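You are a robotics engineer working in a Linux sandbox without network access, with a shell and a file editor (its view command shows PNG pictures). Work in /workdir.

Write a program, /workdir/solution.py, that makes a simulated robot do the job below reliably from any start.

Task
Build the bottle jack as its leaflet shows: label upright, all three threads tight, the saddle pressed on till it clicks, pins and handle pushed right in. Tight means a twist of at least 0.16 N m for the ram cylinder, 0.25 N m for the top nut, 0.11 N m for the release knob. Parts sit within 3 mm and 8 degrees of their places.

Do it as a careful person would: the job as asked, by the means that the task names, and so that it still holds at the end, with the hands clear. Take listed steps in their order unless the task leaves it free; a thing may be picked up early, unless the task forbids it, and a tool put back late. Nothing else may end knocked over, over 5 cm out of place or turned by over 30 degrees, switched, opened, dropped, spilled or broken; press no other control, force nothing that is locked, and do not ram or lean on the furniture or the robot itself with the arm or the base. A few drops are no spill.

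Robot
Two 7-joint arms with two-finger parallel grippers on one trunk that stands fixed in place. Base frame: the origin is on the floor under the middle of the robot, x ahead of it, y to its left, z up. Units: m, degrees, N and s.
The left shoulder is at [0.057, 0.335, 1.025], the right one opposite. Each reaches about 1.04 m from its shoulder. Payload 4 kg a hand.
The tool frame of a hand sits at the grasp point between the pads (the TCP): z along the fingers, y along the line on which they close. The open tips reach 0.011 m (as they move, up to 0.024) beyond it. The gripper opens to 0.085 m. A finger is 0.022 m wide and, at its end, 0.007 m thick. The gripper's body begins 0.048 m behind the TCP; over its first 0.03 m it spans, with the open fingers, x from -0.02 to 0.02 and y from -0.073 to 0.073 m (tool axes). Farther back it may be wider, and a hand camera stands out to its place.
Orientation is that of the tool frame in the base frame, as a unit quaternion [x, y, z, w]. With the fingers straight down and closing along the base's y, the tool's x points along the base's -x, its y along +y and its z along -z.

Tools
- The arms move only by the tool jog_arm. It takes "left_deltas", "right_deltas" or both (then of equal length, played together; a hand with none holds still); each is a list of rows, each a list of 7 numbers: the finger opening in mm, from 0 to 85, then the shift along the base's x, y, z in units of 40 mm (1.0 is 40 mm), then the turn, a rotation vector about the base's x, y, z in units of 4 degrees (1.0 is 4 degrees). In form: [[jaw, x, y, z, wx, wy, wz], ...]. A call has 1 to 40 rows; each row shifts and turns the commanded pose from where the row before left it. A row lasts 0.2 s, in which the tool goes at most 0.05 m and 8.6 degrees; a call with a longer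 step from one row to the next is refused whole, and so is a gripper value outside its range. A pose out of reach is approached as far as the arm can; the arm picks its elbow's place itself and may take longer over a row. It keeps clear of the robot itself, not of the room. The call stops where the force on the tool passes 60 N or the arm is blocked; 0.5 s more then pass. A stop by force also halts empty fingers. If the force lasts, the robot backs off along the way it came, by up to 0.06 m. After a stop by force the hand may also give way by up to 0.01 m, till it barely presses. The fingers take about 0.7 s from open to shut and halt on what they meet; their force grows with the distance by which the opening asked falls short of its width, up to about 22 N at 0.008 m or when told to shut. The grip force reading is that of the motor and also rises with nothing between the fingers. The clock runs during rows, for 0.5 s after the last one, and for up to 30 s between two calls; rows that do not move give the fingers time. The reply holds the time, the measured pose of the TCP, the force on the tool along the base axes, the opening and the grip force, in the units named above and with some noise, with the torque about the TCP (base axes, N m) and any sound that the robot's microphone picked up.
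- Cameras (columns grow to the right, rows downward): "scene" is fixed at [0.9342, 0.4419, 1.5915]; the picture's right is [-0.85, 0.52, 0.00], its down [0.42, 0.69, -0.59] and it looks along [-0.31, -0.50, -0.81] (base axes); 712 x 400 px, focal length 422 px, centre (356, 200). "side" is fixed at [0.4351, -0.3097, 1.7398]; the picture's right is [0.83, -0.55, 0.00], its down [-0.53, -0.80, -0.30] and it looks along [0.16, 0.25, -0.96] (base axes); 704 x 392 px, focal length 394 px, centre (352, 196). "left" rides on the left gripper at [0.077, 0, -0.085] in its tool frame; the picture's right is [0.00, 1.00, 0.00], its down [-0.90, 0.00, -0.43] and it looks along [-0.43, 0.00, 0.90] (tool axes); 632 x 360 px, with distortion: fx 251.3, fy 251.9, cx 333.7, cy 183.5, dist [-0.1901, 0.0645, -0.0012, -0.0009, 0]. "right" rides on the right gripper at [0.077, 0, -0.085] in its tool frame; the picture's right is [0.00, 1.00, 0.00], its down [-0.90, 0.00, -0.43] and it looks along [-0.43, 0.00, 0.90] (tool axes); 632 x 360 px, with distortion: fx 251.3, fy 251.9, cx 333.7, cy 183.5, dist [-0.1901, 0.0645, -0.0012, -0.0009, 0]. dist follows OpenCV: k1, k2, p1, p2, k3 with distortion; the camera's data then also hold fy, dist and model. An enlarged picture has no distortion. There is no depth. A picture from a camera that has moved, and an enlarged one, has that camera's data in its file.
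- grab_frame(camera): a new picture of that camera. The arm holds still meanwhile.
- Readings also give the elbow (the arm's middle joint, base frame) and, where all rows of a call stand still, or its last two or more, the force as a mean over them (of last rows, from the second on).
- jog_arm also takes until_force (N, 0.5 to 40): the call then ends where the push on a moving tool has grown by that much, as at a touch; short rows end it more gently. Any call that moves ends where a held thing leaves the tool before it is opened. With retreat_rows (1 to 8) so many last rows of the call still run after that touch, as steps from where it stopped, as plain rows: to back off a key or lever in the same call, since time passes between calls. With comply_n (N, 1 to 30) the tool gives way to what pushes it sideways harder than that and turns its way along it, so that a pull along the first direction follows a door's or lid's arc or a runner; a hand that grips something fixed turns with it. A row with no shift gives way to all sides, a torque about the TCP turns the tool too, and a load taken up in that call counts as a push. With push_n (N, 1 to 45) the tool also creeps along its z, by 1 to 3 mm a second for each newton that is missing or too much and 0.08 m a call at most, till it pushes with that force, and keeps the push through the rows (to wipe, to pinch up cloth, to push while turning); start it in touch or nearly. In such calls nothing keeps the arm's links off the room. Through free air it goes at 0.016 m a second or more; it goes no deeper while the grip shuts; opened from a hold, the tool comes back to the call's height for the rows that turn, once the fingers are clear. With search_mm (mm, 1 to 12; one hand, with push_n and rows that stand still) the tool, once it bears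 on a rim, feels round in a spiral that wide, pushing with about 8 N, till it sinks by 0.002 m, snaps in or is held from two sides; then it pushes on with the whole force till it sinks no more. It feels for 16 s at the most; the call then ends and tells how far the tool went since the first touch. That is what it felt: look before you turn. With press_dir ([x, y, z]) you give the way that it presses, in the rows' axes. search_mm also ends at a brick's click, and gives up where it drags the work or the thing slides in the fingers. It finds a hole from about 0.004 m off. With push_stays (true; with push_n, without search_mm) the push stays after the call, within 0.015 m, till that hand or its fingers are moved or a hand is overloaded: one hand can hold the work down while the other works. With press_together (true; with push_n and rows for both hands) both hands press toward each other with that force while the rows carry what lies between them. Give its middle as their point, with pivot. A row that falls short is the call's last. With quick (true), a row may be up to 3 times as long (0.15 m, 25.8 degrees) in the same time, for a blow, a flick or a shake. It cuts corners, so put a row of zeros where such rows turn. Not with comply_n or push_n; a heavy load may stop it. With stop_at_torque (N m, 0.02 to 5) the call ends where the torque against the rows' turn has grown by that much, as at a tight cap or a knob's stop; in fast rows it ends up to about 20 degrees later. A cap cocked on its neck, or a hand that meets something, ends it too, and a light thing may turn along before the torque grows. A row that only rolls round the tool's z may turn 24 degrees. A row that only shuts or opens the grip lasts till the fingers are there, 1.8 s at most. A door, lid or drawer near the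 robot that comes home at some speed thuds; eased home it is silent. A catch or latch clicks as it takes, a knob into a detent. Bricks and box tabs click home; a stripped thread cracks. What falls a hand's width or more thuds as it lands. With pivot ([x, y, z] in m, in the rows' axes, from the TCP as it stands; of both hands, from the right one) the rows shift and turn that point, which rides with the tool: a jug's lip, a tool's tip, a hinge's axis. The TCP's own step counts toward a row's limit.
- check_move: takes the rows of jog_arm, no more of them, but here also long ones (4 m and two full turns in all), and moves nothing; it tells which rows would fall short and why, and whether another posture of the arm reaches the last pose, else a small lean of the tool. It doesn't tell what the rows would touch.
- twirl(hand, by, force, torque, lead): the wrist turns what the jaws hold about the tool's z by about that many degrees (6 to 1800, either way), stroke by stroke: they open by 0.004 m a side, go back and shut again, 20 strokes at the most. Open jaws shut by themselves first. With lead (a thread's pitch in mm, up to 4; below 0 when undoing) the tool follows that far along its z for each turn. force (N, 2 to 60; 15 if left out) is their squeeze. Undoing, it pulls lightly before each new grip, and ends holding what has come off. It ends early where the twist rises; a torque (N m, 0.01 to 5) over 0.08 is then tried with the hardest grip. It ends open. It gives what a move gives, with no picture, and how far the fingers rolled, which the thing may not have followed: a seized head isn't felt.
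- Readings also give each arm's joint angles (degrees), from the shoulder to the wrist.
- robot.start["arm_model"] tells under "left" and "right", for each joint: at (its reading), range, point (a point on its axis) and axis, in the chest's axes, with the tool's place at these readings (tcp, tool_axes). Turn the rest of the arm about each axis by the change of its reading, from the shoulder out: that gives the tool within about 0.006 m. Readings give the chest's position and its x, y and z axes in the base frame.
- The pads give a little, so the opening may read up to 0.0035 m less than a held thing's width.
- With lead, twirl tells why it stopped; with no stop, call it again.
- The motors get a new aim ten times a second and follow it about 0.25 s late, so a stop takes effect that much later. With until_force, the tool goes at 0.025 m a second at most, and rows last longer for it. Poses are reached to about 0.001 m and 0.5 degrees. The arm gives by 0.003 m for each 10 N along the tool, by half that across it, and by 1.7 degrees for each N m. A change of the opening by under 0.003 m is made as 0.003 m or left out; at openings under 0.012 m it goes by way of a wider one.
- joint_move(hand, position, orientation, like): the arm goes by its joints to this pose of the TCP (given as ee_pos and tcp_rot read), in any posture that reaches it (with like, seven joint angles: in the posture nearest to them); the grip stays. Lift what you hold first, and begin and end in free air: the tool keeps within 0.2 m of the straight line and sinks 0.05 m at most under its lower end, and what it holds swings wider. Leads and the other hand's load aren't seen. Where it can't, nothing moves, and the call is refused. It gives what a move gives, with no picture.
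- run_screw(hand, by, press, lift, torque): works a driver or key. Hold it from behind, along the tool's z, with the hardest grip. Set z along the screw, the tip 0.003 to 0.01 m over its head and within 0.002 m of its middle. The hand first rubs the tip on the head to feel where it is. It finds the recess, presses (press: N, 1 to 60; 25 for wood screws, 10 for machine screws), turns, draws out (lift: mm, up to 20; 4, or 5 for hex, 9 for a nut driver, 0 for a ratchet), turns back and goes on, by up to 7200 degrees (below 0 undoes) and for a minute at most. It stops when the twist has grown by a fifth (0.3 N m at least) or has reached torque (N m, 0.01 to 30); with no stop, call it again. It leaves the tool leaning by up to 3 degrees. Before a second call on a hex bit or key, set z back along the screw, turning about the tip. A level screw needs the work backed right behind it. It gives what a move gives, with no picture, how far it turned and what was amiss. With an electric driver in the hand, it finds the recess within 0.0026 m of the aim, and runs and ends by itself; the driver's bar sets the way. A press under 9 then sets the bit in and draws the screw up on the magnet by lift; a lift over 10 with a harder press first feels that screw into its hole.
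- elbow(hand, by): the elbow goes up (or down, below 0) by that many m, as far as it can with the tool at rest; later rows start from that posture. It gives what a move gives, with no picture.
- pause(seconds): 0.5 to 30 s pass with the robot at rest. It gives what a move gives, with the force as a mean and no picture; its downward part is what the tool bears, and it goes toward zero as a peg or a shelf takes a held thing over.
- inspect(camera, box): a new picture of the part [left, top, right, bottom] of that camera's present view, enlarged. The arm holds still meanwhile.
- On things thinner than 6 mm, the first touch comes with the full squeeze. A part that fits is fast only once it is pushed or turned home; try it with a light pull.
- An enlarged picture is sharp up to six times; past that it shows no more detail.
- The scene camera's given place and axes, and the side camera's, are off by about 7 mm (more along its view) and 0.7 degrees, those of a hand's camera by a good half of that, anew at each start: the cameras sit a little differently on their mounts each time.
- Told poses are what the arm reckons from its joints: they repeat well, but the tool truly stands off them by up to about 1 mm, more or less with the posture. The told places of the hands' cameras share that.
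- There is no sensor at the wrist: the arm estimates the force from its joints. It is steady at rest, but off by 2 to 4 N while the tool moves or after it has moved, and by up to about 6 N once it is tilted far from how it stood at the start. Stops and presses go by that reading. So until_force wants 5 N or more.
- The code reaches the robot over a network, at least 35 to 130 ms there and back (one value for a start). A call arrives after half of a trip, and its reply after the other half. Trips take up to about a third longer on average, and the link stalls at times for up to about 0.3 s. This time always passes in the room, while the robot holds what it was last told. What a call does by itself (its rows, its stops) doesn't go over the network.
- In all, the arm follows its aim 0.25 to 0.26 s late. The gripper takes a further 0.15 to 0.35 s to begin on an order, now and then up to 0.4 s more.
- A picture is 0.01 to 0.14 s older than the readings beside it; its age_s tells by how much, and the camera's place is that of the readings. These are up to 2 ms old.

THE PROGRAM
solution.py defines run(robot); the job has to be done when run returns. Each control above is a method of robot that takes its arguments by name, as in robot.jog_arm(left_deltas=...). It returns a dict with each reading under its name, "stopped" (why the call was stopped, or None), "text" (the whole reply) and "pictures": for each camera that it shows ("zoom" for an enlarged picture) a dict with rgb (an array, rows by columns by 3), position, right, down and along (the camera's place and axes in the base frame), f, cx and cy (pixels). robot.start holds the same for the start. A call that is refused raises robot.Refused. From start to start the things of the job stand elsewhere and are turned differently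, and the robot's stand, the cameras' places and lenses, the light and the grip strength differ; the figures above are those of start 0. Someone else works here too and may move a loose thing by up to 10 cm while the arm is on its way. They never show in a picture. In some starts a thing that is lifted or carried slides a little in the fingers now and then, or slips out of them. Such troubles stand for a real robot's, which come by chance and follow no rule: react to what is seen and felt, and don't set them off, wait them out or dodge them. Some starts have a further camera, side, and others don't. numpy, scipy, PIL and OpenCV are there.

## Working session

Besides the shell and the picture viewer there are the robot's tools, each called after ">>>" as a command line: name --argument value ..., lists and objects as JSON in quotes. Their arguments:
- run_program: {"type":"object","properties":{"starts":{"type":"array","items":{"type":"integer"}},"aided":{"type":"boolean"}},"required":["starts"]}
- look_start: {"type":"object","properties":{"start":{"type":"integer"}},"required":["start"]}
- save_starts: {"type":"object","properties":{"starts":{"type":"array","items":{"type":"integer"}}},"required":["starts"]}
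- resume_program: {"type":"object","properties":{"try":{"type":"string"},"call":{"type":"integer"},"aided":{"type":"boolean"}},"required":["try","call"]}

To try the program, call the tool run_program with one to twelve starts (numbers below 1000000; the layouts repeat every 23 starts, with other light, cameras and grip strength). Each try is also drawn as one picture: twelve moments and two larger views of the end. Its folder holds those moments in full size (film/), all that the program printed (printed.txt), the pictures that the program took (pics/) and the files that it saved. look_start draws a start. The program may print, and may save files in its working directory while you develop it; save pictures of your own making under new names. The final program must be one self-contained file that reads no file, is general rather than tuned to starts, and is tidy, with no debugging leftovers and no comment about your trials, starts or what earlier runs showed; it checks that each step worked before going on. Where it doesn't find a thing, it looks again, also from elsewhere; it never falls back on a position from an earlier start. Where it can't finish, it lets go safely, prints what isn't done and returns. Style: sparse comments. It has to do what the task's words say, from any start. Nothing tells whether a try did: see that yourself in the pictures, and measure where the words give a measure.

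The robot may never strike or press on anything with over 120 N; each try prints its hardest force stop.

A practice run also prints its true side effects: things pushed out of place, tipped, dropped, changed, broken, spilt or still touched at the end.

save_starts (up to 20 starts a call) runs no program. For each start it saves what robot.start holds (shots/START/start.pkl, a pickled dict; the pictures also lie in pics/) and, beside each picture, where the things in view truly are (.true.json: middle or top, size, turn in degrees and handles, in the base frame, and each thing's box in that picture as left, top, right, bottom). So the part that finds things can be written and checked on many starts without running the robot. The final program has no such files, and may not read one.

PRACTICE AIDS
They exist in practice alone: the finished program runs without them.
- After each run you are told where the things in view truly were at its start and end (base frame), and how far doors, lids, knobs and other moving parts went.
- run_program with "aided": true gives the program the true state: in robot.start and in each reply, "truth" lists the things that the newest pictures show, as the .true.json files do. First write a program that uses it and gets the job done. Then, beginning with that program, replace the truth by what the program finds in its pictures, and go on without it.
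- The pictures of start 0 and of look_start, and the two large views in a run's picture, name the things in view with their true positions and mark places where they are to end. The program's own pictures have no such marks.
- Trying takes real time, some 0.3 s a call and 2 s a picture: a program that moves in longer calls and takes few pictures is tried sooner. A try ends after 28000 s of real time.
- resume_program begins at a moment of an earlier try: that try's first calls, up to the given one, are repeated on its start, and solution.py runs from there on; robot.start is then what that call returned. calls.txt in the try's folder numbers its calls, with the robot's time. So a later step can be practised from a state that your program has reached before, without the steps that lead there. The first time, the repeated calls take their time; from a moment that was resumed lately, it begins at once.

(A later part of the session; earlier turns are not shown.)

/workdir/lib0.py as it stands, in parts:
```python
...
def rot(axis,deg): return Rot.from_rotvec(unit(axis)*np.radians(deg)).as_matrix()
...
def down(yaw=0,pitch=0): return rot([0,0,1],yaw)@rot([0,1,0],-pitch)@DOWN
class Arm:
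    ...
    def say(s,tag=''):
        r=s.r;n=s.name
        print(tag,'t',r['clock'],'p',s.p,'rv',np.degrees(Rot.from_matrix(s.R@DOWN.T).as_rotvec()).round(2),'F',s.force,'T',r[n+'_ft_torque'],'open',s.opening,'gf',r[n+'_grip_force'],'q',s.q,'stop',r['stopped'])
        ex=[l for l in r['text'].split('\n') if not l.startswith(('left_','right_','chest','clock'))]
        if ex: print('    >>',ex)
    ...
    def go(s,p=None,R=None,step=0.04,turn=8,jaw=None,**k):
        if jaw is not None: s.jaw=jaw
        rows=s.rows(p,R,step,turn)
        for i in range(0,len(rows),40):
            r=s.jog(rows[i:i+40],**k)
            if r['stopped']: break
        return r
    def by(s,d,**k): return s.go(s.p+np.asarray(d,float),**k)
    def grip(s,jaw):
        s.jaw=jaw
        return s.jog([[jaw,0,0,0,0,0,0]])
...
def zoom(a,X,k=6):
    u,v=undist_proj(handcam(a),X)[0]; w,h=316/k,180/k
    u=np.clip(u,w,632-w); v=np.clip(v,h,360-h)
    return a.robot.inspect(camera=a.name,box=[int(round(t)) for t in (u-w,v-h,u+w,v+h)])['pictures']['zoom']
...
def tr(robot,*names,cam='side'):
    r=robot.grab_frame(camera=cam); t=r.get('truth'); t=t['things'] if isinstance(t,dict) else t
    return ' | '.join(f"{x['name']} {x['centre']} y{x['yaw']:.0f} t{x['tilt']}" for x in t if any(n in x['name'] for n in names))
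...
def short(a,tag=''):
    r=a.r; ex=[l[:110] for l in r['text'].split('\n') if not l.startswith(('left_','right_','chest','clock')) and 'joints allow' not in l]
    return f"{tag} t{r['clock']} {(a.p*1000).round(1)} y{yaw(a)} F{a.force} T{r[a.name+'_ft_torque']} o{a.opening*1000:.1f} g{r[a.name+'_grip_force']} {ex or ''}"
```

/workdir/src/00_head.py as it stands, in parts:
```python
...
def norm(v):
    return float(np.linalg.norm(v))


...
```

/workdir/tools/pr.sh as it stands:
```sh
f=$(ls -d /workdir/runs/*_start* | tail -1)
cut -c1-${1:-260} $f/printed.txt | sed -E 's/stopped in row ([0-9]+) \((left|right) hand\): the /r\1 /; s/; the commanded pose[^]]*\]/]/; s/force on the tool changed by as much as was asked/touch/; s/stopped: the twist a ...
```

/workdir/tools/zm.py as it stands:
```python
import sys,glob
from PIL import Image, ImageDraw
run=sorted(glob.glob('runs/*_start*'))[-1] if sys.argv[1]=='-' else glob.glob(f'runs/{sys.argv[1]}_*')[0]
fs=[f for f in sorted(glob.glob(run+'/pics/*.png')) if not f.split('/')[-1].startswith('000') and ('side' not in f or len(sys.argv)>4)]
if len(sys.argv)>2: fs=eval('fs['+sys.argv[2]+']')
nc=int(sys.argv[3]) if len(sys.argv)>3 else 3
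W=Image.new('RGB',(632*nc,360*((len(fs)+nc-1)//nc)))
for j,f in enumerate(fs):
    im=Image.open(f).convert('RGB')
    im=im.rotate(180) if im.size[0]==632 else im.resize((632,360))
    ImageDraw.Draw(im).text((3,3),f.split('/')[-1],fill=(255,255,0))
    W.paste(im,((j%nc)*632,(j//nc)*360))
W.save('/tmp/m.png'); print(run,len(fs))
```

>>> resume_program --try "runs/032_start14" --call 256 --aided true

```text
start 14: the program ran to its end; ended at 755 s after 49 calls; force stops 0; side effects: none; picture: runs/035_start14/film.png
truly, at the start (base frame, m): tank o-ring middle [0.53, 0.159, 0.769], turned -90.0 degrees; oil tank middle [0.697, 0.04, 0.79], turned -44.0 degrees; jack ram middle [0.63, 0.255, 0.82], turned -90.0 degrees; wiper ring middle [0.542, 0.254, 0.769], turned -90.0 degrees; pump plunger middle [0.575, -0.228, 0.786], turned -92.0 degrees; pump lever middle [0.395, 0.041, 0.753], turned 146.0 degrees; clevis pin middle [0.453, -0.227, 0.775], turned -92.0 degrees; clevis pin middle [0.451, -0.285, 0.775], turned -92.0 degrees; jack handle middle [0.532, -0.357, 0.778], turned -2.0 degrees; ram cylinder middle [0.706, -0.113, 0.756], turned -48.0 degrees; top nut middle [0.47, -0.123, 0.753], turned -128.0 degrees; jack saddle middle [0.635, -0.23, 0.758], turned -92.0 degrees; release knob middle [0.62, -0.142, 0.753], turned 12.0 degrees; jack parts board middle [0.622, 0.203, 0.755], turned -90.0 degrees; jack parts board middle [0.534, -0.292, 0.759], turned -92.0 degrees; jack base middle [0.589, -0.04, 0.788], turned -90.0 degrees
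truly, at the end (base frame, m): oil tank middle [0.599, -0.005, 0.813], turned -91.0 degrees; jack ram middle [0.599, -0.006, 0.83], turned -91.0 degrees; wiper ring middle [0.599, -0.006, 0.887], turned -90.0 degrees; pump plunger middle [0.597, -0.09, 0.796], turned 90.0 degrees; pump lever middle [0.597, -0.094, 0.826], turned -90.0 degrees; clevis pin middle [0.453, -0.227, 0.775], turned -92.0 degrees; jack handle middle [0.532, -0.357, 0.778], turned -2.0 degrees; top nut middle [0.599, -0.006, 0.876], turned 176.0 degrees; jack saddle middle [0.599, -0.006, 0.905], turned -92.0 degrees; release knob middle [0.555, -0.049, 0.771], turned 69.0 degrees; jack base middle [0.588, -0.04, 0.788], turned -91.0 degrees; jack parts board middle [0.534, -0.292, 0.759], turned -92.0 degrees; o-ring carton middle [0.459, 0.426, 0.75], turned -4.0 degrees; jack parts board middle [0.622, 0.203, 0.755], turned -90.0 degrees; paste tin middle [0.559, 0.426, 0.749], turned -90.0 degrees; bottle jack leaflet middle [0.897, -0.107, 0.873], turned -88.0 degrees
grip t685.1 [ 575.1 -228.8  832.6] y-92.3 F[ 1.1 -0.2 -0.3] T[0.05, 0.05, 0.1] o12.0 g35.1  pump plunger [0.575, -0.228, 0.786] y-92 t0
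down t701.0 [597.2 -89.6 842.5] y89.2 F[-0.5  1.1 -0.3] T[-0.22, -0.02, -0.04] o12.0 g34.6 ['stopped in row 18 (right hand): the force on the tool changed by as much as was asked; the commanded pose now '] pump plunger [0.597, -0.09, 0.796] y89 t0
open t702.7 [597.2 -89.6 842.5] y89.2 F[ 0.4  1.1 -0.4] T[-0.25, -0.05, -0.03] o23.5 g0.1  pump plunger [0.597, -0.09, 0.796] y89 t0
grip t722.9 [397.   38.9 773. ] y-34.2 F[ 1.1  2.1 -0.4] T[-0.32, 0.0, -0.07] o21.3 g34.9  pump lever [0.395, 0.041, 0.753] y147 t0
over t735.3 [597.3 -90.6 874.8] y89.4 F[-0.6  0.5 -2.8] T[-0.1, -0.27, 0.1] o21.3 g35.4  pump lever [0.597, -0.093, 0.854] y-90 t3
down t739.9 [598.  -90.2 847.3] y89.4 F[-0.4  0.1 -0.2] T[-0.13, -0.14, 0.04] o21.3 g34.6 ['stopped in row 12 (right hand): the force on the tool changed by as much as was asked; the commanded pose now '] pump plunger [0.597, -0.089, 0.796] y90 t1 | pump lever [0.598, -0.093, 0.827] y-90 t0
open t741.4 [598.  -90.2 847.3] y89.4 F[ 0.3  0.5 -0.7] T[-0.16, -0.12, 0.04] o35.6 g0.0  pump lever [0.597, -0.094, 0.826] y-90 t0
pump plunger [0.597, -0.09, 0.796] y90 t0 | pump lever [0.597, -0.094, 0.826] y-90 t0 | jack base [0.588, -0.04, 0.788] y-91 t0
```

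```bash
cd /workdir; python3 tools/zm.py - : ; tail -1 runs/035_start14/calls.txt
```

```text
runs/035_start14 6
305 755.4 s inspect
```

View /tmp/m.png

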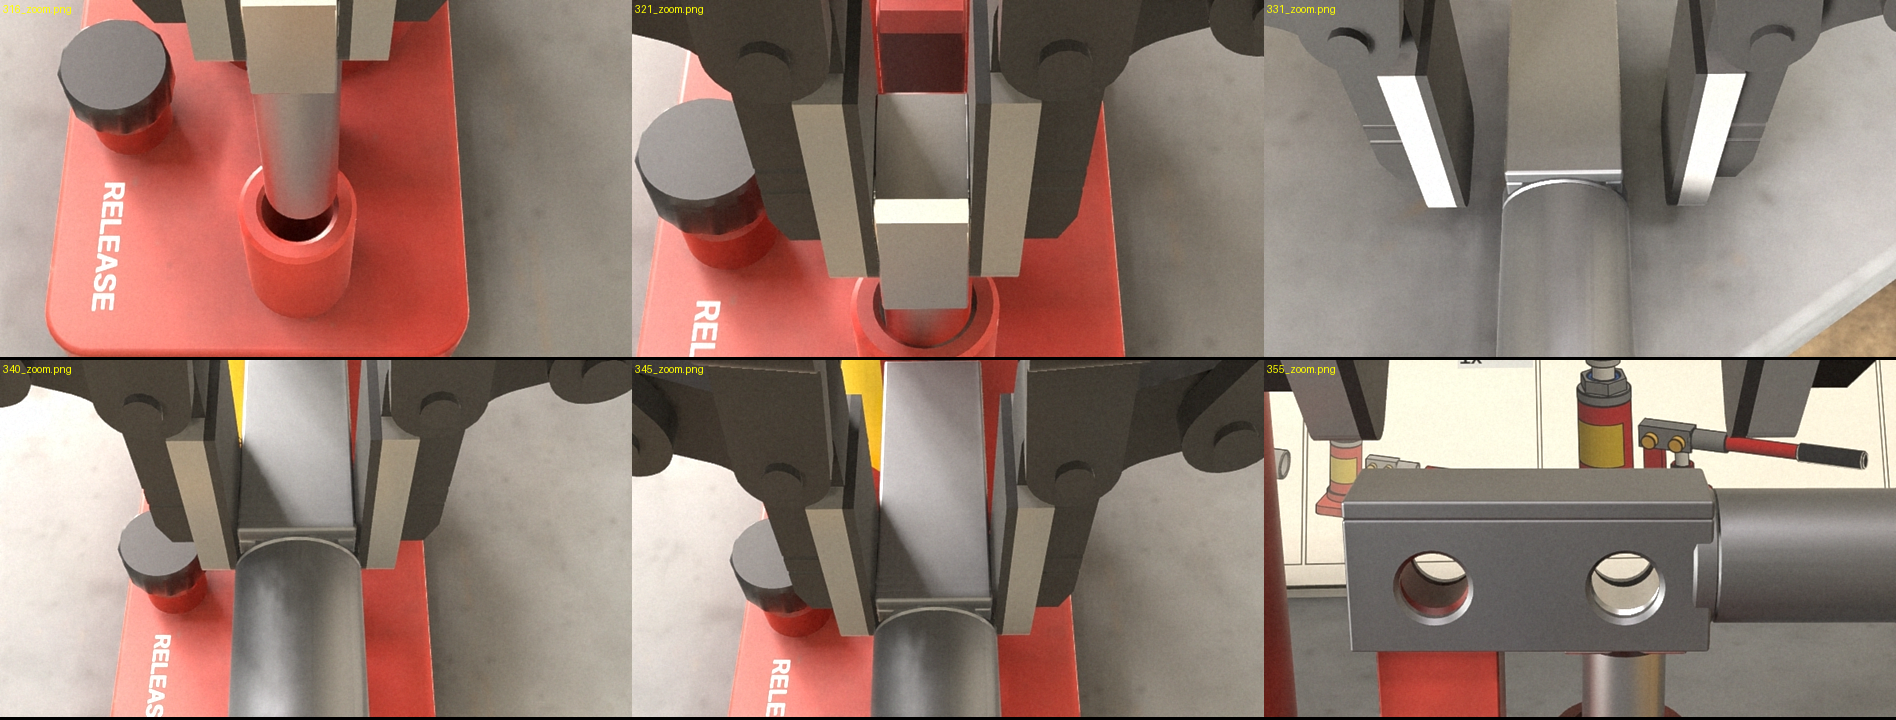

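```bash
cd /workdir; cat > /tmp/e.py <<'E'
def run(robot):
    A=Arm(robot,'right'); L=Arm(robot,'left')
    O=np.array([0.5985,-0.0058,0.74]); B=rot([0,0,1],-0.7); Z=np.array([0,0,1.])
    def P(x,y,z): return O+B@np.array([x,y,z])/1000
    def ps(n): return [np.array(eval('['+t.split('[')[1].split(']')[0]+']')) for t in tr(robot,n).split('|')]
    def p(n): return min(ps(n),key=lambda q:np.linalg.norm(q-A.p))
    A.by([-0.05,0,0.12]); A.go([0.45,-0.2,1.0],down(0)); A.go(A.p,down(-90)); A.go(A.p,down(-180))
    for C,y in (([0.453,-0.227,0.775],-54),([0.451,-0.285,0.775],-84)):
        u=rot([0,0,1],-2)@[1,0,0]; R=down(178,-45); g=np.array(C)-u*(0.010+0.025)+Z*0.0115
        A.grip(30); A.go(g+Z*0.12,R); A.go(g,step=0.02,until_force=8); zoom(A,C,4)
        A.grip(0); print(short(A,'grip'),tr(robot,'pin'))
        A.by([0,0,0.03],step=0.01); A.by([0,0,0.08]); A.go(P(-9.5-55-8,y,85+11.5),down(179.3,-45))
        d=P(-9.5-28,y,85)-p('pin'); A.by(d); print(short(A,'before'),p('pin')); zoom(A,P(-10,y,85),4)
        for f in (7,7,10):
            A.by(B@[0.585-0.0205-A.p[0],0,0],step=0.003,until_force=f); print(short(A,f),p('pin'),tr(robot,'lever','base'))
            if A.p[0]>0.562: break
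        zoom(A,P(-10,y,85),4)
        A.grip(26); A.by([-0.02,0,0]); A.grip(0)
        for f in (6,10):
            A.by([0.025,0,0],step=0.002,until_force=f); print(short(A,f'push{f}'),p('pin'),tr(robot,'base')); A.by([-0.005,0,0])
        A.by([-0.04,0,0]); zoom(A,P(-10,y,85),4); A.by([0,0,0.06])
E
cat lib0.py /tmp/e.py > solution.py
```

```text
(no output)
```

>>> resume_program --try "runs/035_start14" --call 304 --aided true

```text
start 14: the program ran to its end; ended at 835 s after 66 calls; force stops 0; side effects: none; picture: runs/036_start14/film.png
truly, at the start (base frame, m): tank o-ring middle [0.53, 0.159, 0.769], turned -90.0 degrees; oil tank middle [0.697, 0.04, 0.79], turned -44.0 degrees; jack ram middle [0.63, 0.255, 0.82], turned -90.0 degrees; wiper ring middle [0.542, 0.254, 0.769], turned -90.0 degrees; pump plunger middle [0.575, -0.228, 0.786], turned -92.0 degrees; pump lever middle [0.395, 0.041, 0.753], turned 146.0 degrees; clevis pin middle [0.453, -0.227, 0.775], turned -92.0 degrees; clevis pin middle [0.451, -0.285, 0.775], turned -92.0 degrees; jack handle middle [0.532, -0.357, 0.778], turned -2.0 degrees; ram cylinder middle [0.706, -0.113, 0.756], turned -48.0 degrees; top nut middle [0.47, -0.123, 0.753], turned -128.0 degrees; jack saddle middle [0.635, -0.23, 0.758], turned -92.0 degrees; release knob middle [0.62, -0.142, 0.753], turned 12.0 degrees; jack parts board middle [0.622, 0.203, 0.755], turned -90.0 degrees; jack parts board middle [0.534, -0.292, 0.759], turned -92.0 degrees; jack base middle [0.589, -0.04, 0.788], turned -90.0 degrees
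truly, at the end (base frame, m): oil tank middle [0.675, 0.071, 0.813], turned -122.0 degrees; jack ram middle [0.674, 0.071, 0.83], turned -122.0 degrees; wiper ring middle [0.674, 0.071, 0.887], turned -122.0 degrees; pump plunger middle [0.629, 0.0, 0.796], turned 57.0 degrees; pump lever middle [0.68, -0.095, 0.751], turned -86.0 degrees; clevis pin middle [0.453, -0.227, 0.775], turned -92.0 degrees; clevis pin middle [0.451, -0.285, 0.775], turned -92.0 degrees; jack handle middle [0.532, -0.357, 0.778], turned -2.0 degrees; top nut middle [0.674, 0.071, 0.876], turned 145.0 degrees; jack saddle middle [0.674, 0.071, 0.905], turned -124.0 degrees; release knob middle [0.614, 0.057, 0.771], turned 38.0 degrees; jack base middle [0.647, 0.048, 0.788], turned -123.0 degrees; jack parts board middle [0.626, 0.217, 0.755], turned -87.0 degrees; o-ring carton middle [0.459, 0.426, 0.75], turned -4.0 degrees; paste tin middle [0.559, 0.426, 0.749], turned -90.0 degrees; gland bush middle [0.649, 0.426, 0.75], turned -90.0 degrees
grip t774.5 [ 422.8 -221.7  897.7] y178.0 F[0.8 0.6 0.2] T[-0.11, 0.17, 0.01] o0.0 g28.3  clevis pin [0.453, -0.227, 0.775] y-92 t0 | clevis pin [0.451, -0.285, 0.775] y-92 t0
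before t781.2 [632.9 107.3 886.5] y179.6 F[-0.2  0.2  0.4] T[-0.26, 0.01, 0.14] o0.0 g28.5 ['stops so far: 1'] [ 0.453 -0.227  0.775]
7 t786.7 [564.  106.8 885.7] y179.6 F[-0.8  2.   0.2] T[-0.2, -0.01, -0.25] o0.0 g28.1 ['stops so far: 1'] [ 0.453 -0.227  0.775] pump lever [0.68, -0.095, 0.751] y-86 t90 | jack base [0.625, 0.025, 0.788] y-123 t0
push6 t794.0 [569.1 106.2 886.1] y179.5 F[0.7 0.7 0. ] T[-0.27, 0.03, -0.15] o0.0 g28.2 ['stops so far: 1'] [ 0.453 -0.227  0.775] jack base [0.625, 0.025, 0.788] y-123 t0
push10 t798.5 [588.3 107.2 885.4] y179.6 F[0.6 0.7 0.4] T[-0.37, 0.05, -0.02] o0.0 g27.9 ['stops so far: 1'] [ 0.453 -0.227  0.775] jack base [0.625, 0.025, 0.788] y-123 t0
grip t808.2 [ 441.2 -209.5  911.8] y177.9 F[-0.3  2.2  0.8] T[-0.37, -0.07, -0.19] o0.0 g28.6 ['stops so far: 1'] clevis pin [0.453, -0.227, 0.775] y-92 t0 | clevis pin [0.451, -0.285, 0.775] y-92 t0
before t814.6 [630.7  50.7 888.9] y179.4 F[-1.8  2.3  0.2] T[-0.4, -0.29, -0.11] o0.0 g28.3 ['stops so far: 1'] [ 0.453 -0.227  0.775]
7 t820.1 [564.1  49.3 886.4] y179.4 F[0.7 1.2 1. ] T[-0.09, 0.14, -0.01] o0.0 g28.2 ['stops so far: 1'] [ 0.453 -0.227  0.775] pump lever [0.68, -0.095, 0.751] y-86 t90 | jack base [0.647, 0.048, 0.788] y-123 t0
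push6 t827.5 [569.4  49.2 886.1] y179.5 F[0.  2.2 1.5] T[-0.55, -0.05, -0.12] o0.0 g27.9 ['stops so far: 1'] [ 0.453 -0.227  0.775] jack base [0.647, 0.048, 0.788] y-123 t0
push10 t831.8 [589.2  49.1 886.2] y179.5 F[-0.9 -0.5  0.2] T[-0.12, -0.06, 0.16] o0.0 g27.7 ['stops so far: 1'] [ 0.453 -0.227  0.775] jack base [0.647, 0.048, 0.788] y-123 t0
```

```bash
cd /workdir; sh tools/pr.sh 280 | head -4 ; python3 tools/zm.py - : ; tail -1 runs/036_start14/calls.txt
```

```text
grip t774.5 [ 422.8 -221.7  897.7] y178.0 F[0.8 0.6 0.2] T[-0.11, 0.17, 0.01] o0.0 g28.3  clevis pin [0.453, -0.227, 0.775] y-92 t0 | clevis pin [0.451, -0.285, 0.775] y-92 t0
before t781.2 [632.9 107.3 886.5] y179.6 F[-0.2  0.2  0.4] T[-0.26, 0.01, 0.14] o0.0 g28.5 ['stops so far: 1'] [ 0.453 -0.227  0.775]
7 t786.7 [564.  106.8 885.7] y179.6 F[-0.8  2.   0.2] T[-0.2, -0.01, -0.25] o0.0 g28.1 ['stops so far: 1'] [ 0.453 -0.227  0.775] pump lever [0.68, -0.095, 0.751] y-86 t90 | jack base [0.625, 0.025, 0.788] y-123 t0
push6 t794.0 [569.1 106.2 886.1] y179.5 F[0.7 0.7 0. ] T[-0.27, 0.03, -0.15] o0.0 g28.2 ['stops so far: 1'] [ 0.453 -0.227  0.775] jack base [0.625, 0.025, 0.788] y-123 t0
runs/036_start14 8
370 835.1 s jog_arm
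```

View /tmp/m.png

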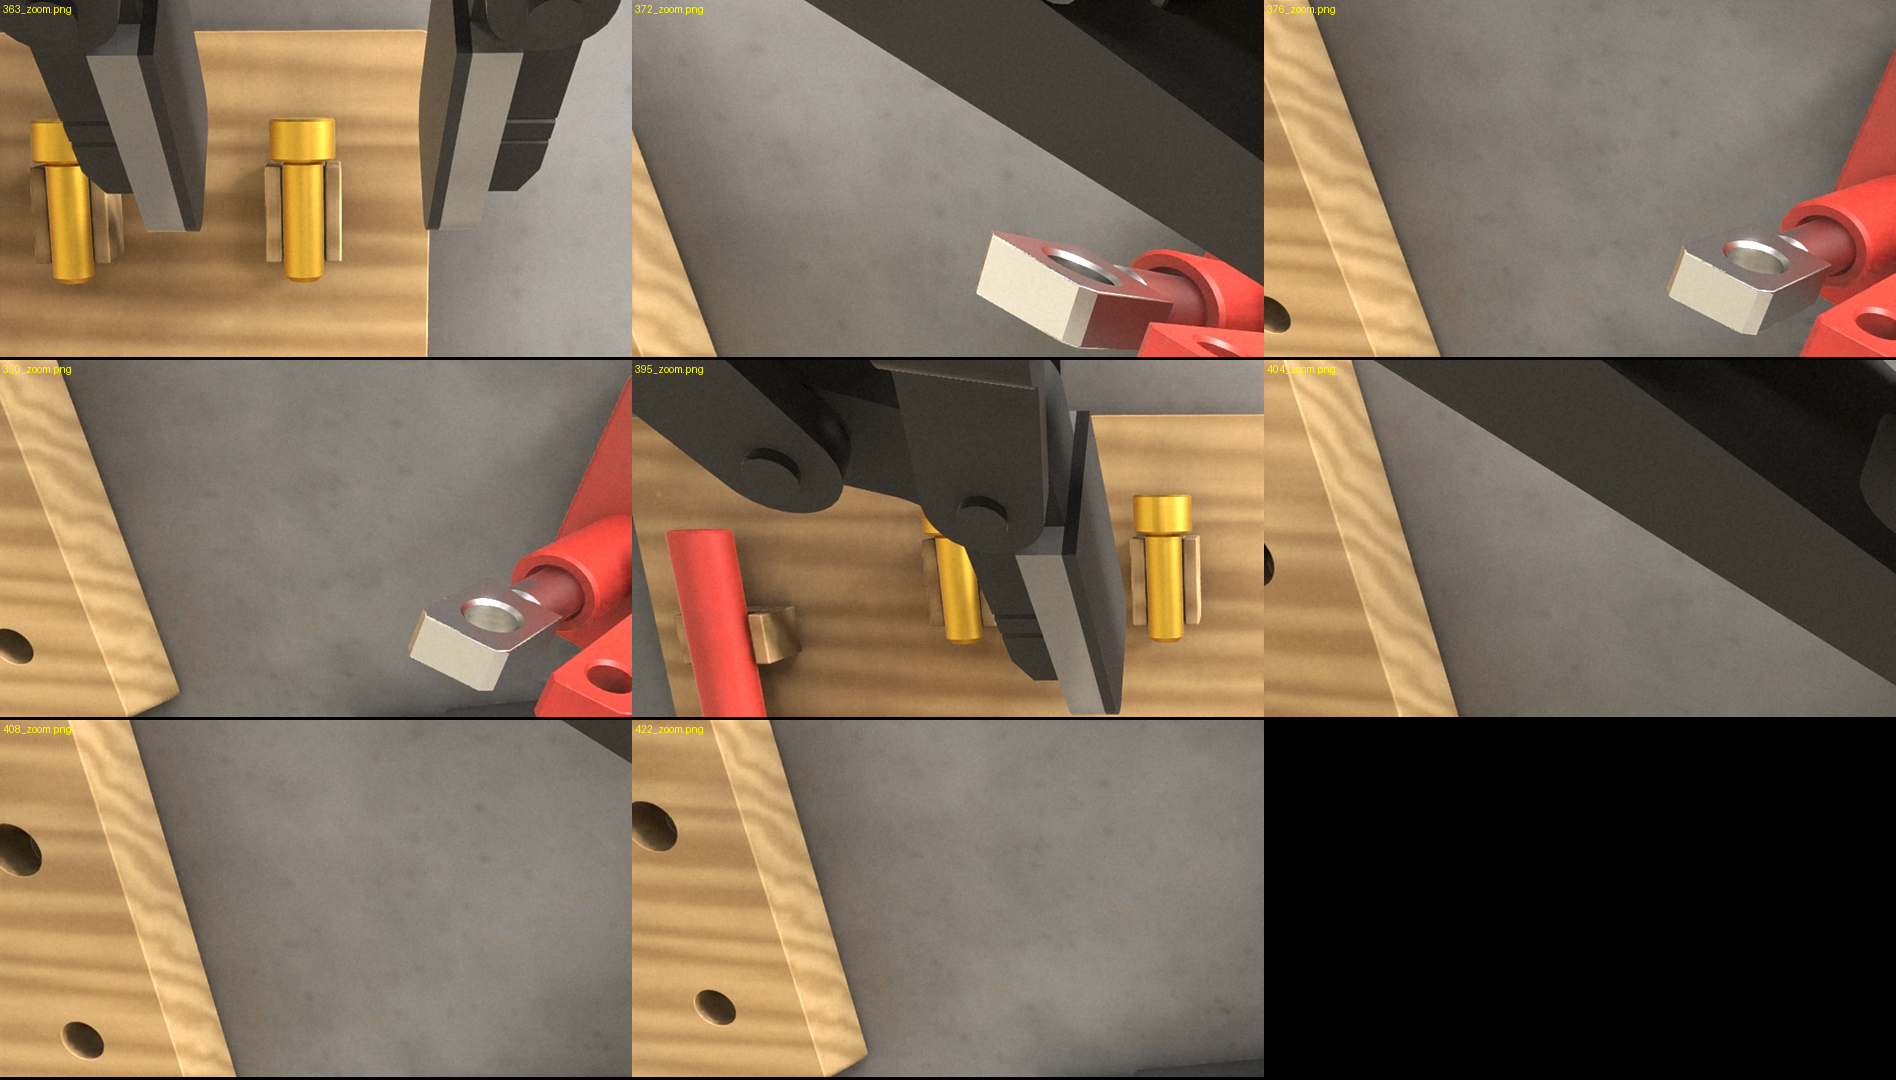

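```bash
cd /workdir; python3 - <<'E'
s=open('/tmp/e.py').read()
s=s.replace("R=down(178,-45); g=np.array(C)-u*(0.010+0.025)+Z*0.0115","R=down(178,-25); g=np.array(C)-u*(0.010+0.0203)+Z*0.0165")
s=s.replace("A.go(g+Z*0.12,R); A.go(g,step=0.02,until_force=8); zoom","A.go(g+Z*0.06,R); A.say('pre'); A.go(g,step=0.02,until_force=8); A.say('at'); zoom")
s=s.replace("        A.by([0,0,0.03],step=0.01)","        if A.opening<0.01: return\n        A.by([0,0,0.03],step=0.01)")
s=s.replace("P(-9.5-55-8,y,85+11.5),down(179.3,-45)","P(-9.5-50.3-8,y,85+16.5),down(179.3,-25)").replace("0.585-0.0205-A.p[0]","0.571-A.p[0]").replace("A.p[0]>0.562","A.p[0]>0.5665")
s=s.replace("A.by(d); print","assert np.linalg.norm(d)<0.01; A.by(d); print")
open('/tmp/e.py','w').write(s)
E
cat lib0.py /tmp/e.py > solution.py
```

```text
(no output)
```

>>> resume_program --try "runs/035_start14" --call 304 --aided true

```text
start 14: the program ran to its end; ended at 826 s after 66 calls; force stops 0; side effects: none; picture: runs/037_start14/film.png
truly, at the start (base frame, m): tank o-ring middle [0.53, 0.159, 0.769], turned -90.0 degrees; oil tank middle [0.697, 0.04, 0.79], turned -44.0 degrees; jack ram middle [0.63, 0.255, 0.82], turned -90.0 degrees; wiper ring middle [0.542, 0.254, 0.769], turned -90.0 degrees; pump plunger middle [0.575, -0.228, 0.786], turned -92.0 degrees; pump lever middle [0.395, 0.041, 0.753], turned 146.0 degrees; clevis pin middle [0.453, -0.227, 0.775], turned -92.0 degrees; clevis pin middle [0.451, -0.285, 0.775], turned -92.0 degrees; jack handle middle [0.532, -0.357, 0.778], turned -2.0 degrees; ram cylinder middle [0.706, -0.113, 0.756], turned -48.0 degrees; top nut middle [0.47, -0.123, 0.753], turned -128.0 degrees; jack saddle middle [0.635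, -0.23, 0.758], turned -92.0 degrees; release knob middle [0.62, -0.142, 0.753], turned 12.0 degrees; jack parts board middle [0.622, 0.203, 0.755], turned -90.0 degrees; jack parts board middle [0.534, -0.292, 0.759], turned -92.0 degrees; jack base middle [0.589, -0.04, 0.788], turned -90.0 degrees
truly, at the end (base frame, m): oil tank middle [0.6, -0.006, 0.813], turned -90.0 degrees; jack ram middle [0.599, -0.006, 0.83], turned -90.0 degrees; wiper ring middle [0.6, -0.006, 0.887], turned -89.0 degrees; pump plunger middle [0.599, -0.091, 0.796], turned 87.0 degrees; pump lever middle [0.68, -0.095, 0.751], turned -86.0 degrees; clevis pin middle [0.603, -0.061, 0.824], turned -93.0 degrees; clevis pin middle [0.603, -0.091, 0.824], turned -93.0 degrees; jack handle middle [0.532, -0.357, 0.778], turned -2.0 degrees; top nut middle [0.6, -0.006, 0.876], turned 177.0 degrees; jack saddle middle [0.599, -0.006, 0.905], turned -91.0 degrees; release knob middle [0.556, -0.05, 0.771], turned 70.0 degrees; jack base middle [0.589, -0.04, 0.788], turned -90.0 degrees; jack parts board middle [0.534, -0.292, 0.759], turned -92.0 degrees; o-ring carton middle [0.459, 0.426, 0.75], turned -4.0 degrees; paste tin middle [0.559, 0.426, 0.749], turned -90.0 degrees; jack parts board middle [0.622, 0.203, 0.755], turned -90.0 degrees
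97 q [ 50.2  34.5  34.4 142.9  26.3 -17.4 -53.1] el [0.2191, -0.1489, 1.3699] 
grip t770.8 [ 422.6 -225.7  792.1] y178.3 F[1.1 1.3 0.4] T[-0.29, 0.16, 0.06] o16.0 g35.0  clevis pin [0.453, -0.227, 0.775] y-94 t0 | clevis pin [0.451, -0.285, 0.775] y-92 t0
before t776.5 [530.3 -57.8 843. ] y179.5 F[-0.7 -0.1 -0.4] T[-0.14, -0.1, 0.02] o16.0 g35.0  [ 0.561 -0.058  0.826]
7 t780.2 [570.6 -59.  842.6] y179.4 F[-1.  -0.1 -0.7] T[-0.56, -0.06, -0.09] o16.0 g34.5  [ 0.601 -0.06   0.825] pump lever [0.68, -0.095, 0.751] y-86 t90 | jack base [0.588, -0.04, 0.788] y-91 t0
push6 t786.3 [562.  -58.2 842.7] y179.6 F[-2.3  1.5 -0.1] T[-0.43, -0.33, -0.15] o0.0 g28.1 ['stopped in row 9 (right hand): the force on the tool changed by as much as was asked; the commanded pose now l'] [ 0.601 -0.06   0.824] jack base [0.588, -0.04, 0.788] y-91 t0
push10 t789.4 [562.5 -58.3 843.2] y179.6 F[ 0.1  0.3 -0.3] T[-0.16, 0.02, -0.16] o0.0 g28.0 ['stopped in row 7 (right hand): the force on the tool changed by as much as was asked; the commanded pose now l'] [ 0.602 -0.06   0.824] jack base [0.589, -0.04, 0.788] y-91 t0
pre t 796.5 [ 0.4204 -0.284   0.8516] [-38.8   0.4 173.7] F [-1.   1.8  0.3] T [-0.3, -0.24, -0.18] o 0.03 q [ 32.   17.9  24.8 143.1  30.5  -5.  -43. ] el [0.175, -0.2651, 1.424] 
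at t 799.7 [ 0.4216 -0.2839  0.7921] [-38.8   0.5 173.5] F [0.2 1.7 0.2] T [-0.3, 0.06, -0.18] o 0.03 q [ -7.9  34.3 -26.9 144.9 -44.8 -29.6  31.7] el [0.2921, -0.3681, 1.3739] 
grip t801.3 [ 421.4 -283.8  791.9] y177.8 F[ 0.1  1.7 -0.1] T[-0.28, 0.05, -0.21] o16.0 g35.0  clevis pin [0.602, -0.06, 0.824] y-91 t0 | clevis pin [0.451, -0.285, 0.775] y-94 t0
before t809.5 [530.2 -88.4 842.1] y179.5 F[ 0.4  1.  -1.1] T[-0.1, -0.12, -0.24] o16.0 g35.1  [ 0.56  -0.089  0.825]
7 t813.1 [571.1 -89.1 842.3] y179.5 F[-0.3  0.5 -0.3] T[-0.29, -0.11, -0.2] o16.0 g35.3  [ 0.6   -0.089  0.825] pump lever [0.68, -0.095, 0.751] y-86 t90 | jack base [0.589, -0.04, 0.788] y-91 t0
push6 t820.0 [563.3 -88.4 842.3] y179.6 F[-1.6  1.3 -0.3] T[-0.33, -0.06, -0.26] o0.0 g27.9 ['stopped in row 10 (right hand): the force on the tool changed by as much as was asked; the commanded pose now '] [ 0.603 -0.09   0.824] jack base [0.589, -0.04, 0.788] y-91 t0
push10 t823.1 [564.  -87.9 842.1] y179.8 F[-0.1  0.6  0.1] T[-0.14, -0.3, 0.09] o0.0 g27.7 ['stopped in row 7 (right hand): the force on the tool changed by as much as was asked; the commanded pose now l'] [ 0.604 -0.09   0.824] jack base [0.589, -0.04, 0.788] y-90 t0
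```

```bash
cd /workdir; sh tools/pr.sh 280 | head -9 ; python3 tools/zm.py - : ; tail -1 runs/037_start14/calls.txt
```

```text
pre t 766.4 [ 0.4226 -0.2256  0.8509] [-38.7   0.7 174. ] F [ 0.1  1.5 -0.5] T [-0.27, -0.21, -0.04] o 0.0297 q [ 49.5  20.4  31.  139.6  30.1  -0.6 -54.2] el [0.1621, -0.2201, 1.4181] 
at t 769.4 [ 0.4223 -0.2267  0.7919] [-38.7   0.9 174. ] F [1.  1.5 0.3] T [-0.41, 0.21, -0.03] o 0.0297 q [ 50.2  34.5  34.4 142.9  26.3 -17.4 -53.1] el [0.2191, -0.1489, 1.3699] 
grip t770.8 [ 422.6 -225.7  792.1] y178.3 F[1.1 1.3 0.4] T[-0.29, 0.16, 0.06] o16.0 g35.0  clevis pin [0.453, -0.227, 0.775] y-94 t0 | clevis pin [0.451, -0.285, 0.775] y-92 t0
before t776.5 [530.3 -57.8 843. ] y179.5 F[-0.7 -0.1 -0.4] T[-0.14, -0.1, 0.02] o16.0 g35.0  [ 0.561 -0.058  0.826]
7 t780.2 [570.6 -59.  842.6] y179.4 F[-1.  -0.1 -0.7] T[-0.56, -0.06, -0.09] o16.0 g34.5  [ 0.601 -0.06   0.825] pump lever [0.68, -0.095, 0.751] y-86 t90 | jack base [0.588, -0.04, 0.788] y-91 t0
push6 t786.3 [562.  -58.2 842.7] y179.6 F[-2.3  1.5 -0.1] T[-0.43, -0.33, -0.15] o0.0 g28.1 ['r9 touch] [ 0.601 -0.06   0.824] jack base [0.588, -0.04, 0.788] y-91 t0
push10 t789.4 [562.5 -58.3 843.2] y179.6 F[ 0.1  0.3 -0.3] T[-0.16, 0.02, -0.16] o0.0 g28.0 ['r7 touch] [ 0.602 -0.06   0.824] jack base [0.589, -0.04, 0.788] y-91 t0
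pre t 796.5 [ 0.4204 -0.284   0.8516] [-38.8   0.4 173.7] F [-1.   1.8  0.3] T [-0.3, -0.24, -0.18] o 0.03 q [ 32.   17.9  24.8 143.1  30.5  -5.  -43. ] el [0.175, -0.2651, 1.424] 
at t 799.7 [ 0.4216 -0.2839  0.7921] [-38.8   0.5 173.5] F [0.2 1.7 0.2] T [-0.3, 0.06, -0.18] o 0.03 q [ -7.9  34.3 -26.9 144.9 -44.8 -29.6  31.7] el [0.2921, -0.3681, 1.3739] 
runs/037_start14 8
370 826.4 s jog_arm
```

View /tmp/m.png

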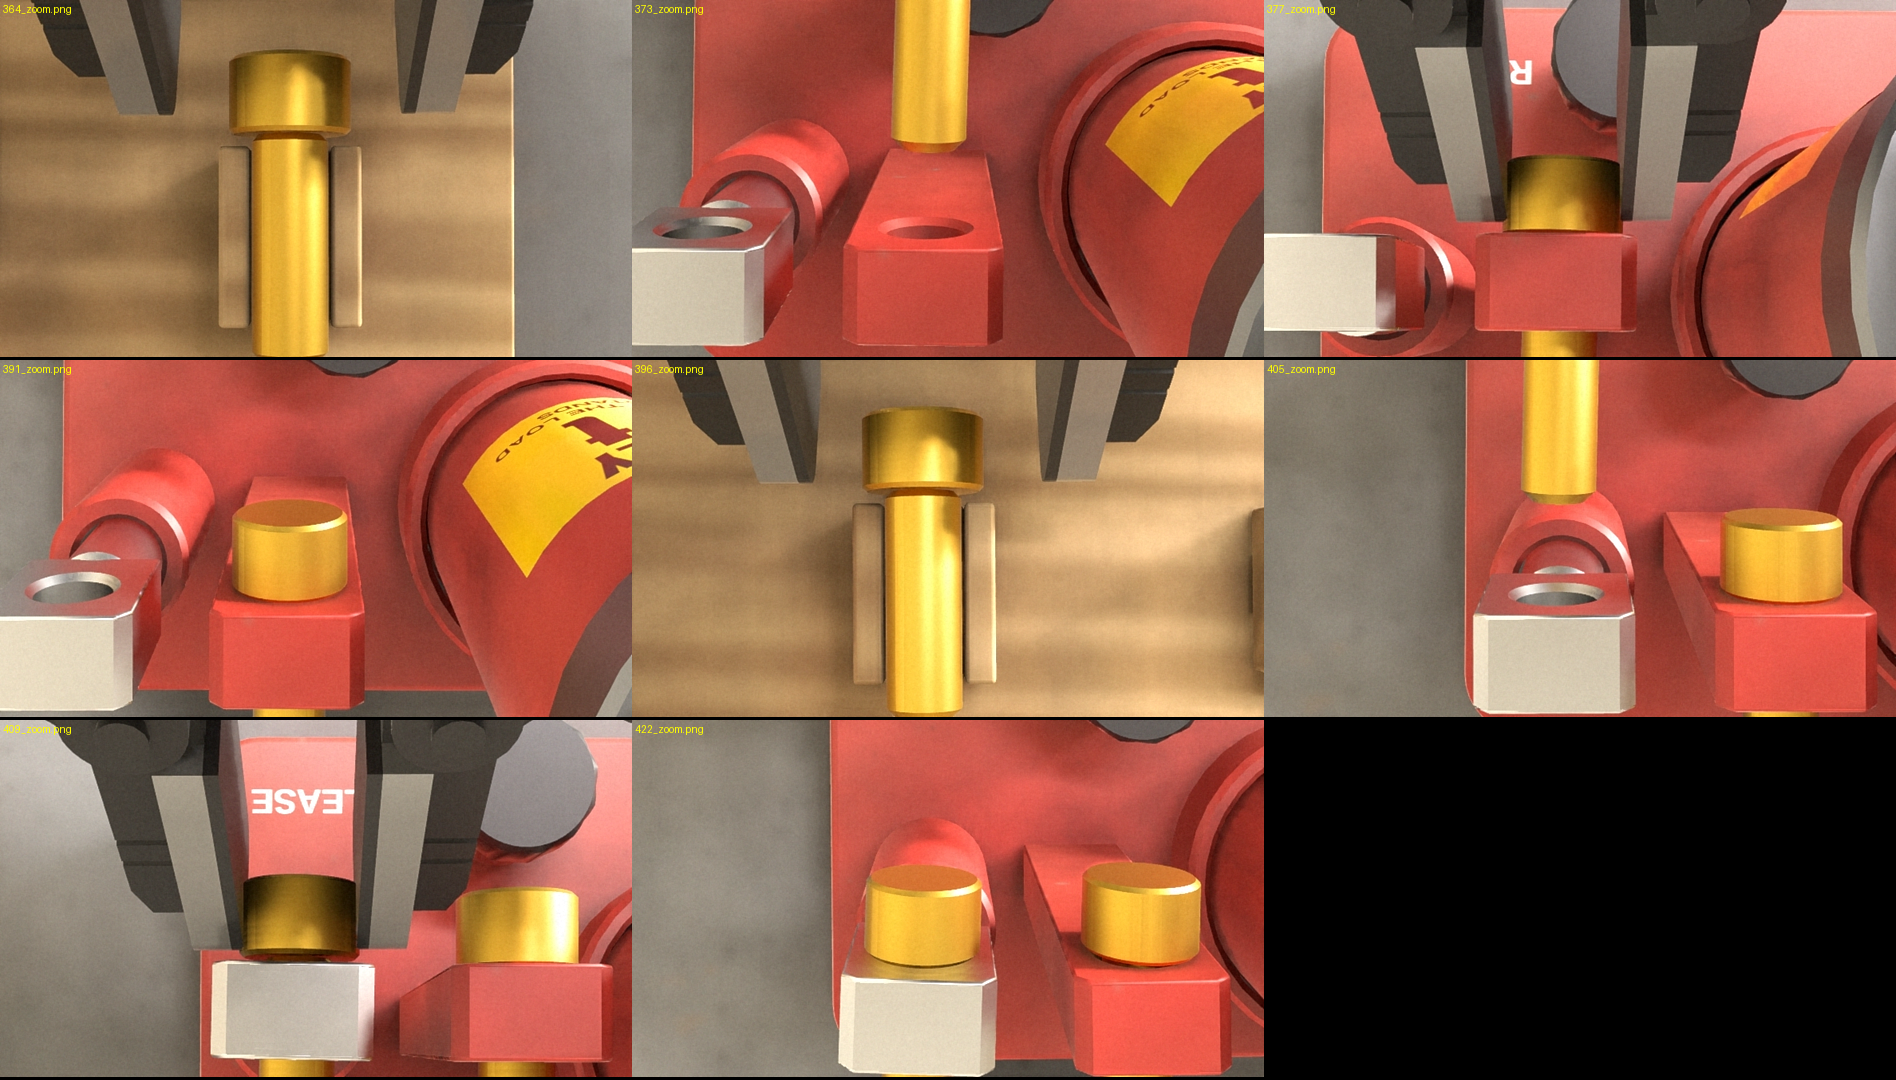

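```bash
cd /workdir; python3 - <<'E'
s=open('/tmp/e.py').read()
s=s.replace("    A.by([-0.05,0,0.12]);","    print(tr(robot,'lever')); A.by([-0.04,0,0.06]); A.by([-0.05,0,0.06]); print(tr(robot,'lever'));")
s=s.replace("A.say('pre'); ","").replace("A.say('at'); ","").replace("0.571-A.p[0]","0.569-A.p[0]").replace("A.p[0]>0.5665","A.p[0]>0.565").replace("for f in (6,10)","for f in (6,)")
s+='''    C=np.array([0.532,-0.357,0.778]); u=rot([0,0,1],-2)@[1,0,0]
    A.go([0.48,-0.25,0.98],down(178)); A.grip(36); g=C+u*0.018+Z*0.014
    A.go(g+Z*0.06); A.go(g,step=0.02,until_force=8); A.grip(0); print(short(A,'grip'),tr(robot,'handle')); zoom(A,C,2)
    if A.opening<0.01: return
    A.by([0,0,0.03],step=0.01); A.by([0,0,0.1]); A.go(P(0,-135.5-113-10,88+14+60),down(89.3)); A.by([0,0,-0.06]); print(short(A,'before'),tr(robot,'handle','lever')); zoom(A,P(0,-140,88),6)
'''
open('/tmp/e.py','w').write(s)
E
cat lib0.py /tmp/e.py > solution.py
```

```text
(no output)
```

>>> resume_program --try "runs/035_start14" --call 304 --aided true

```text
start 14: the program ran to its end; ended at 839 s after 74 calls; force stops 0; side effects: bj board1 is still touched; picture: runs/038_start14/film.png
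truly, at the start (base frame, m): tank o-ring middle [0.53, 0.159, 0.769], turned -90.0 degrees; oil tank middle [0.697, 0.04, 0.79], turned -44.0 degrees; jack ram middle [0.63, 0.255, 0.82], turned -90.0 degrees; wiper ring middle [0.542, 0.254, 0.769], turned -90.0 degrees; pump plunger middle [0.575, -0.228, 0.786], turned -92.0 degrees; pump lever middle [0.395, 0.041, 0.753], turned 146.0 degrees; clevis pin middle [0.453, -0.227, 0.775], turned -92.0 degrees; clevis pin middle [0.451, -0.285, 0.775], turned -92.0 degrees; jack handle middle [0.532, -0.357, 0.778], turned -2.0 degrees; ram cylinder middle [0.706, -0.113, 0.756], turned -48.0 degrees; top nut middle [0.47, -0.123, 0.753], turned -128.0 degrees; jack saddle middle [0.635, -0.23, 0.758], turned -92.0 degrees; release knob middle [0.62, -0.142, 0.753], turned 12.0 degrees; jack parts board middle [0.622, 0.203, 0.755], turned -90.0 degrees; jack parts board middle [0.534, -0.292, 0.759], turned -92.0 degrees; jack base middle [0.589, -0.04, 0.788], turned -90.0 degrees
truly, at the end (base frame, m): oil tank middle [0.599, -0.005, 0.813], turned -91.0 degrees; jack ram middle [0.599, -0.006, 0.83], turned -91.0 degrees; wiper ring middle [0.599, -0.006, 0.887], turned -90.0 degrees; pump plunger middle [0.596, -0.09, 0.796], turned 88.0 degrees; pump lever middle [0.68, -0.095, 0.751], turned -86.0 degrees; clevis pin middle [0.601, -0.06, 0.825], turned -96.0 degrees; clevis pin middle [0.6, -0.09, 0.824], turned -92.0 degrees; jack handle middle [0.596, -0.246, 0.826], turned -90.0 degrees; top nut middle [0.599, -0.006, 0.876], turned 176.0 degrees; jack saddle middle [0.599, -0.006, 0.905], turned -92.0 degrees; release knob middle [0.555, -0.049, 0.771], turned 69.0 degrees; jack parts board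 middle [0.658, -0.247, 0.802], turned 180.0 degrees; jack base middle [0.588, -0.04, 0.788], turned -91.0 degrees; o-ring carton middle [0.459, 0.426, 0.75], turned -4.0 degrees; bottle jack leaflet middle [0.897, -0.107, 0.873], turned -88.0 degrees; paste tin middle [0.559, 0.426, 0.749], turned -90.0 degrees
pump lever [0.68, -0.095, 0.751] y-86 t90
pump lever [0.68, -0.095, 0.751] y-86 t90
grip t772.1 [ 422.7 -226.8  790.9] y178.1 F[0.1 1.6 0.8] T[-0.25, 0.22, -0.03] o16.0 g34.6  clevis pin [0.453, -0.227, 0.775] y-92 t0 | clevis pin [0.451, -0.285, 0.775] y-92 t0
before t777.7 [530.5 -60.2 841.7] y179.0 F[-0.6  1.4 -1. ] T[-0.23, -0.25, -0.24] o16.0 g34.4  [ 0.561 -0.06   0.826]
7 t781.2 [568.8 -60.  841.7] y179.0 F[-0.4  0.9 -0.5] T[-0.39, 0.01, -0.02] o16.0 g34.7  [ 0.599 -0.06   0.826] pump lever [0.68, -0.095, 0.751] y-86 t90 | jack base [0.588, -0.04, 0.788] y-91 t0
push6 t787.5 [561.8 -60.3 841.2] y179.0 F[-1.7  1.3  0.4] T[-0.33, 0.0, -0.13] o0.0 g24.9 ['stopped in row 10 (right hand): the force on the tool changed by as much as was asked; the commanded pose now '] [ 0.601 -0.06   0.824] jack base [0.588, -0.04, 0.788] y-91 t0
grip t799.2 [ 421.8 -284.2  791.6] y178.1 F[-1.2  0.4  0.1] T[-0.32, -0.17, 0.02] o16.0 g34.2  clevis pin [0.601, -0.06, 0.824] y-91 t0 | clevis pin [0.451, -0.285, 0.775] y-93 t0
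before t807.4 [530.4 -88.7 841.5] y178.9 F[-0.5  1.4 -0.8] T[-0.2, -0.24, -0.15] o16.0 g34.7  [ 0.56  -0.089  0.825]
7 t810.9 [569.  -88.8 841.1] y178.9 F[0.1 0.7 1.2] T[-0.33, -0.15, -0.1] o16.0 g34.5  [ 0.598 -0.089  0.824] pump lever [0.68, -0.095, 0.751] y-86 t90 | jack base [0.588, -0.04, 0.788] y-91 t0
push6 t817.6 [562.  -88.1 841.6] y178.9 F[-1.2  0.6 -0.9] T[-0.2, -0.11, -0.17] o0.0 g25.0 ['stopped in row 10 (right hand): the force on the tool changed by as much as was asked; the commanded pose now '] [ 0.602 -0.09   0.824] jack base [0.588, -0.04, 0.788] y-91 t0
grip t831.8 [ 550.1 -358.2  792. ] y178.1 F[ 0.6  2.2 -0.5] T[-0.04, -0.02, 0.03] o24.9 g35.1  jack handle [0.532, -0.358, 0.778] y-2 t4
before t838.9 [ 595.7 -264.6  840.7] y89.4 F[ 1.1  0.2 -6.7] T[-0.28, 0.35, 0.08] o25.2 g34.7  pump lever [0.68, -0.095, 0.751] y-86 t90 | jack handle [0.596, -0.246, 0.826] y-90 t7
```

```bash
cd /workdir; sh tools/pr.sh 240 | head -5 ; python3 tools/zm.py - -6: ; tail -1 runs/038_start14/calls.txt
```

```text
pump lever [0.68, -0.095, 0.751] y-86 t90
pump lever [0.68, -0.095, 0.751] y-86 t90
grip t772.1 [ 422.7 -226.8  790.9] y178.1 F[0.1 1.6 0.8] T[-0.25, 0.22, -0.03] o16.0 g34.6  clevis pin [0.453, -0.227, 0.775] y-92 t0 | clevis pin [0.451, -0.285, 0.775] y-92 t0
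before t777.7 [530.5 -60.2 841.7] y179.0 F[-0.6  1.4 -1. ] T[-0.23, -0.25, -0.24] o16.0 g34.4  [ 0.561 -0.06   0.826]
7 t781.2 [568.8 -60.  841.7] y179.0 F[-0.4  0.9 -0.5] T[-0.39, 0.01, -0.02] o16.0 g34.7  [ 0.599 -0.06   0.826] pump lever [0.68, -0.095, 0.751] y-86 t90 | jack base [0.588, -0.04, 0.788] y-91 t0
runs/038_start14 6
378 839.2 s inspect
```

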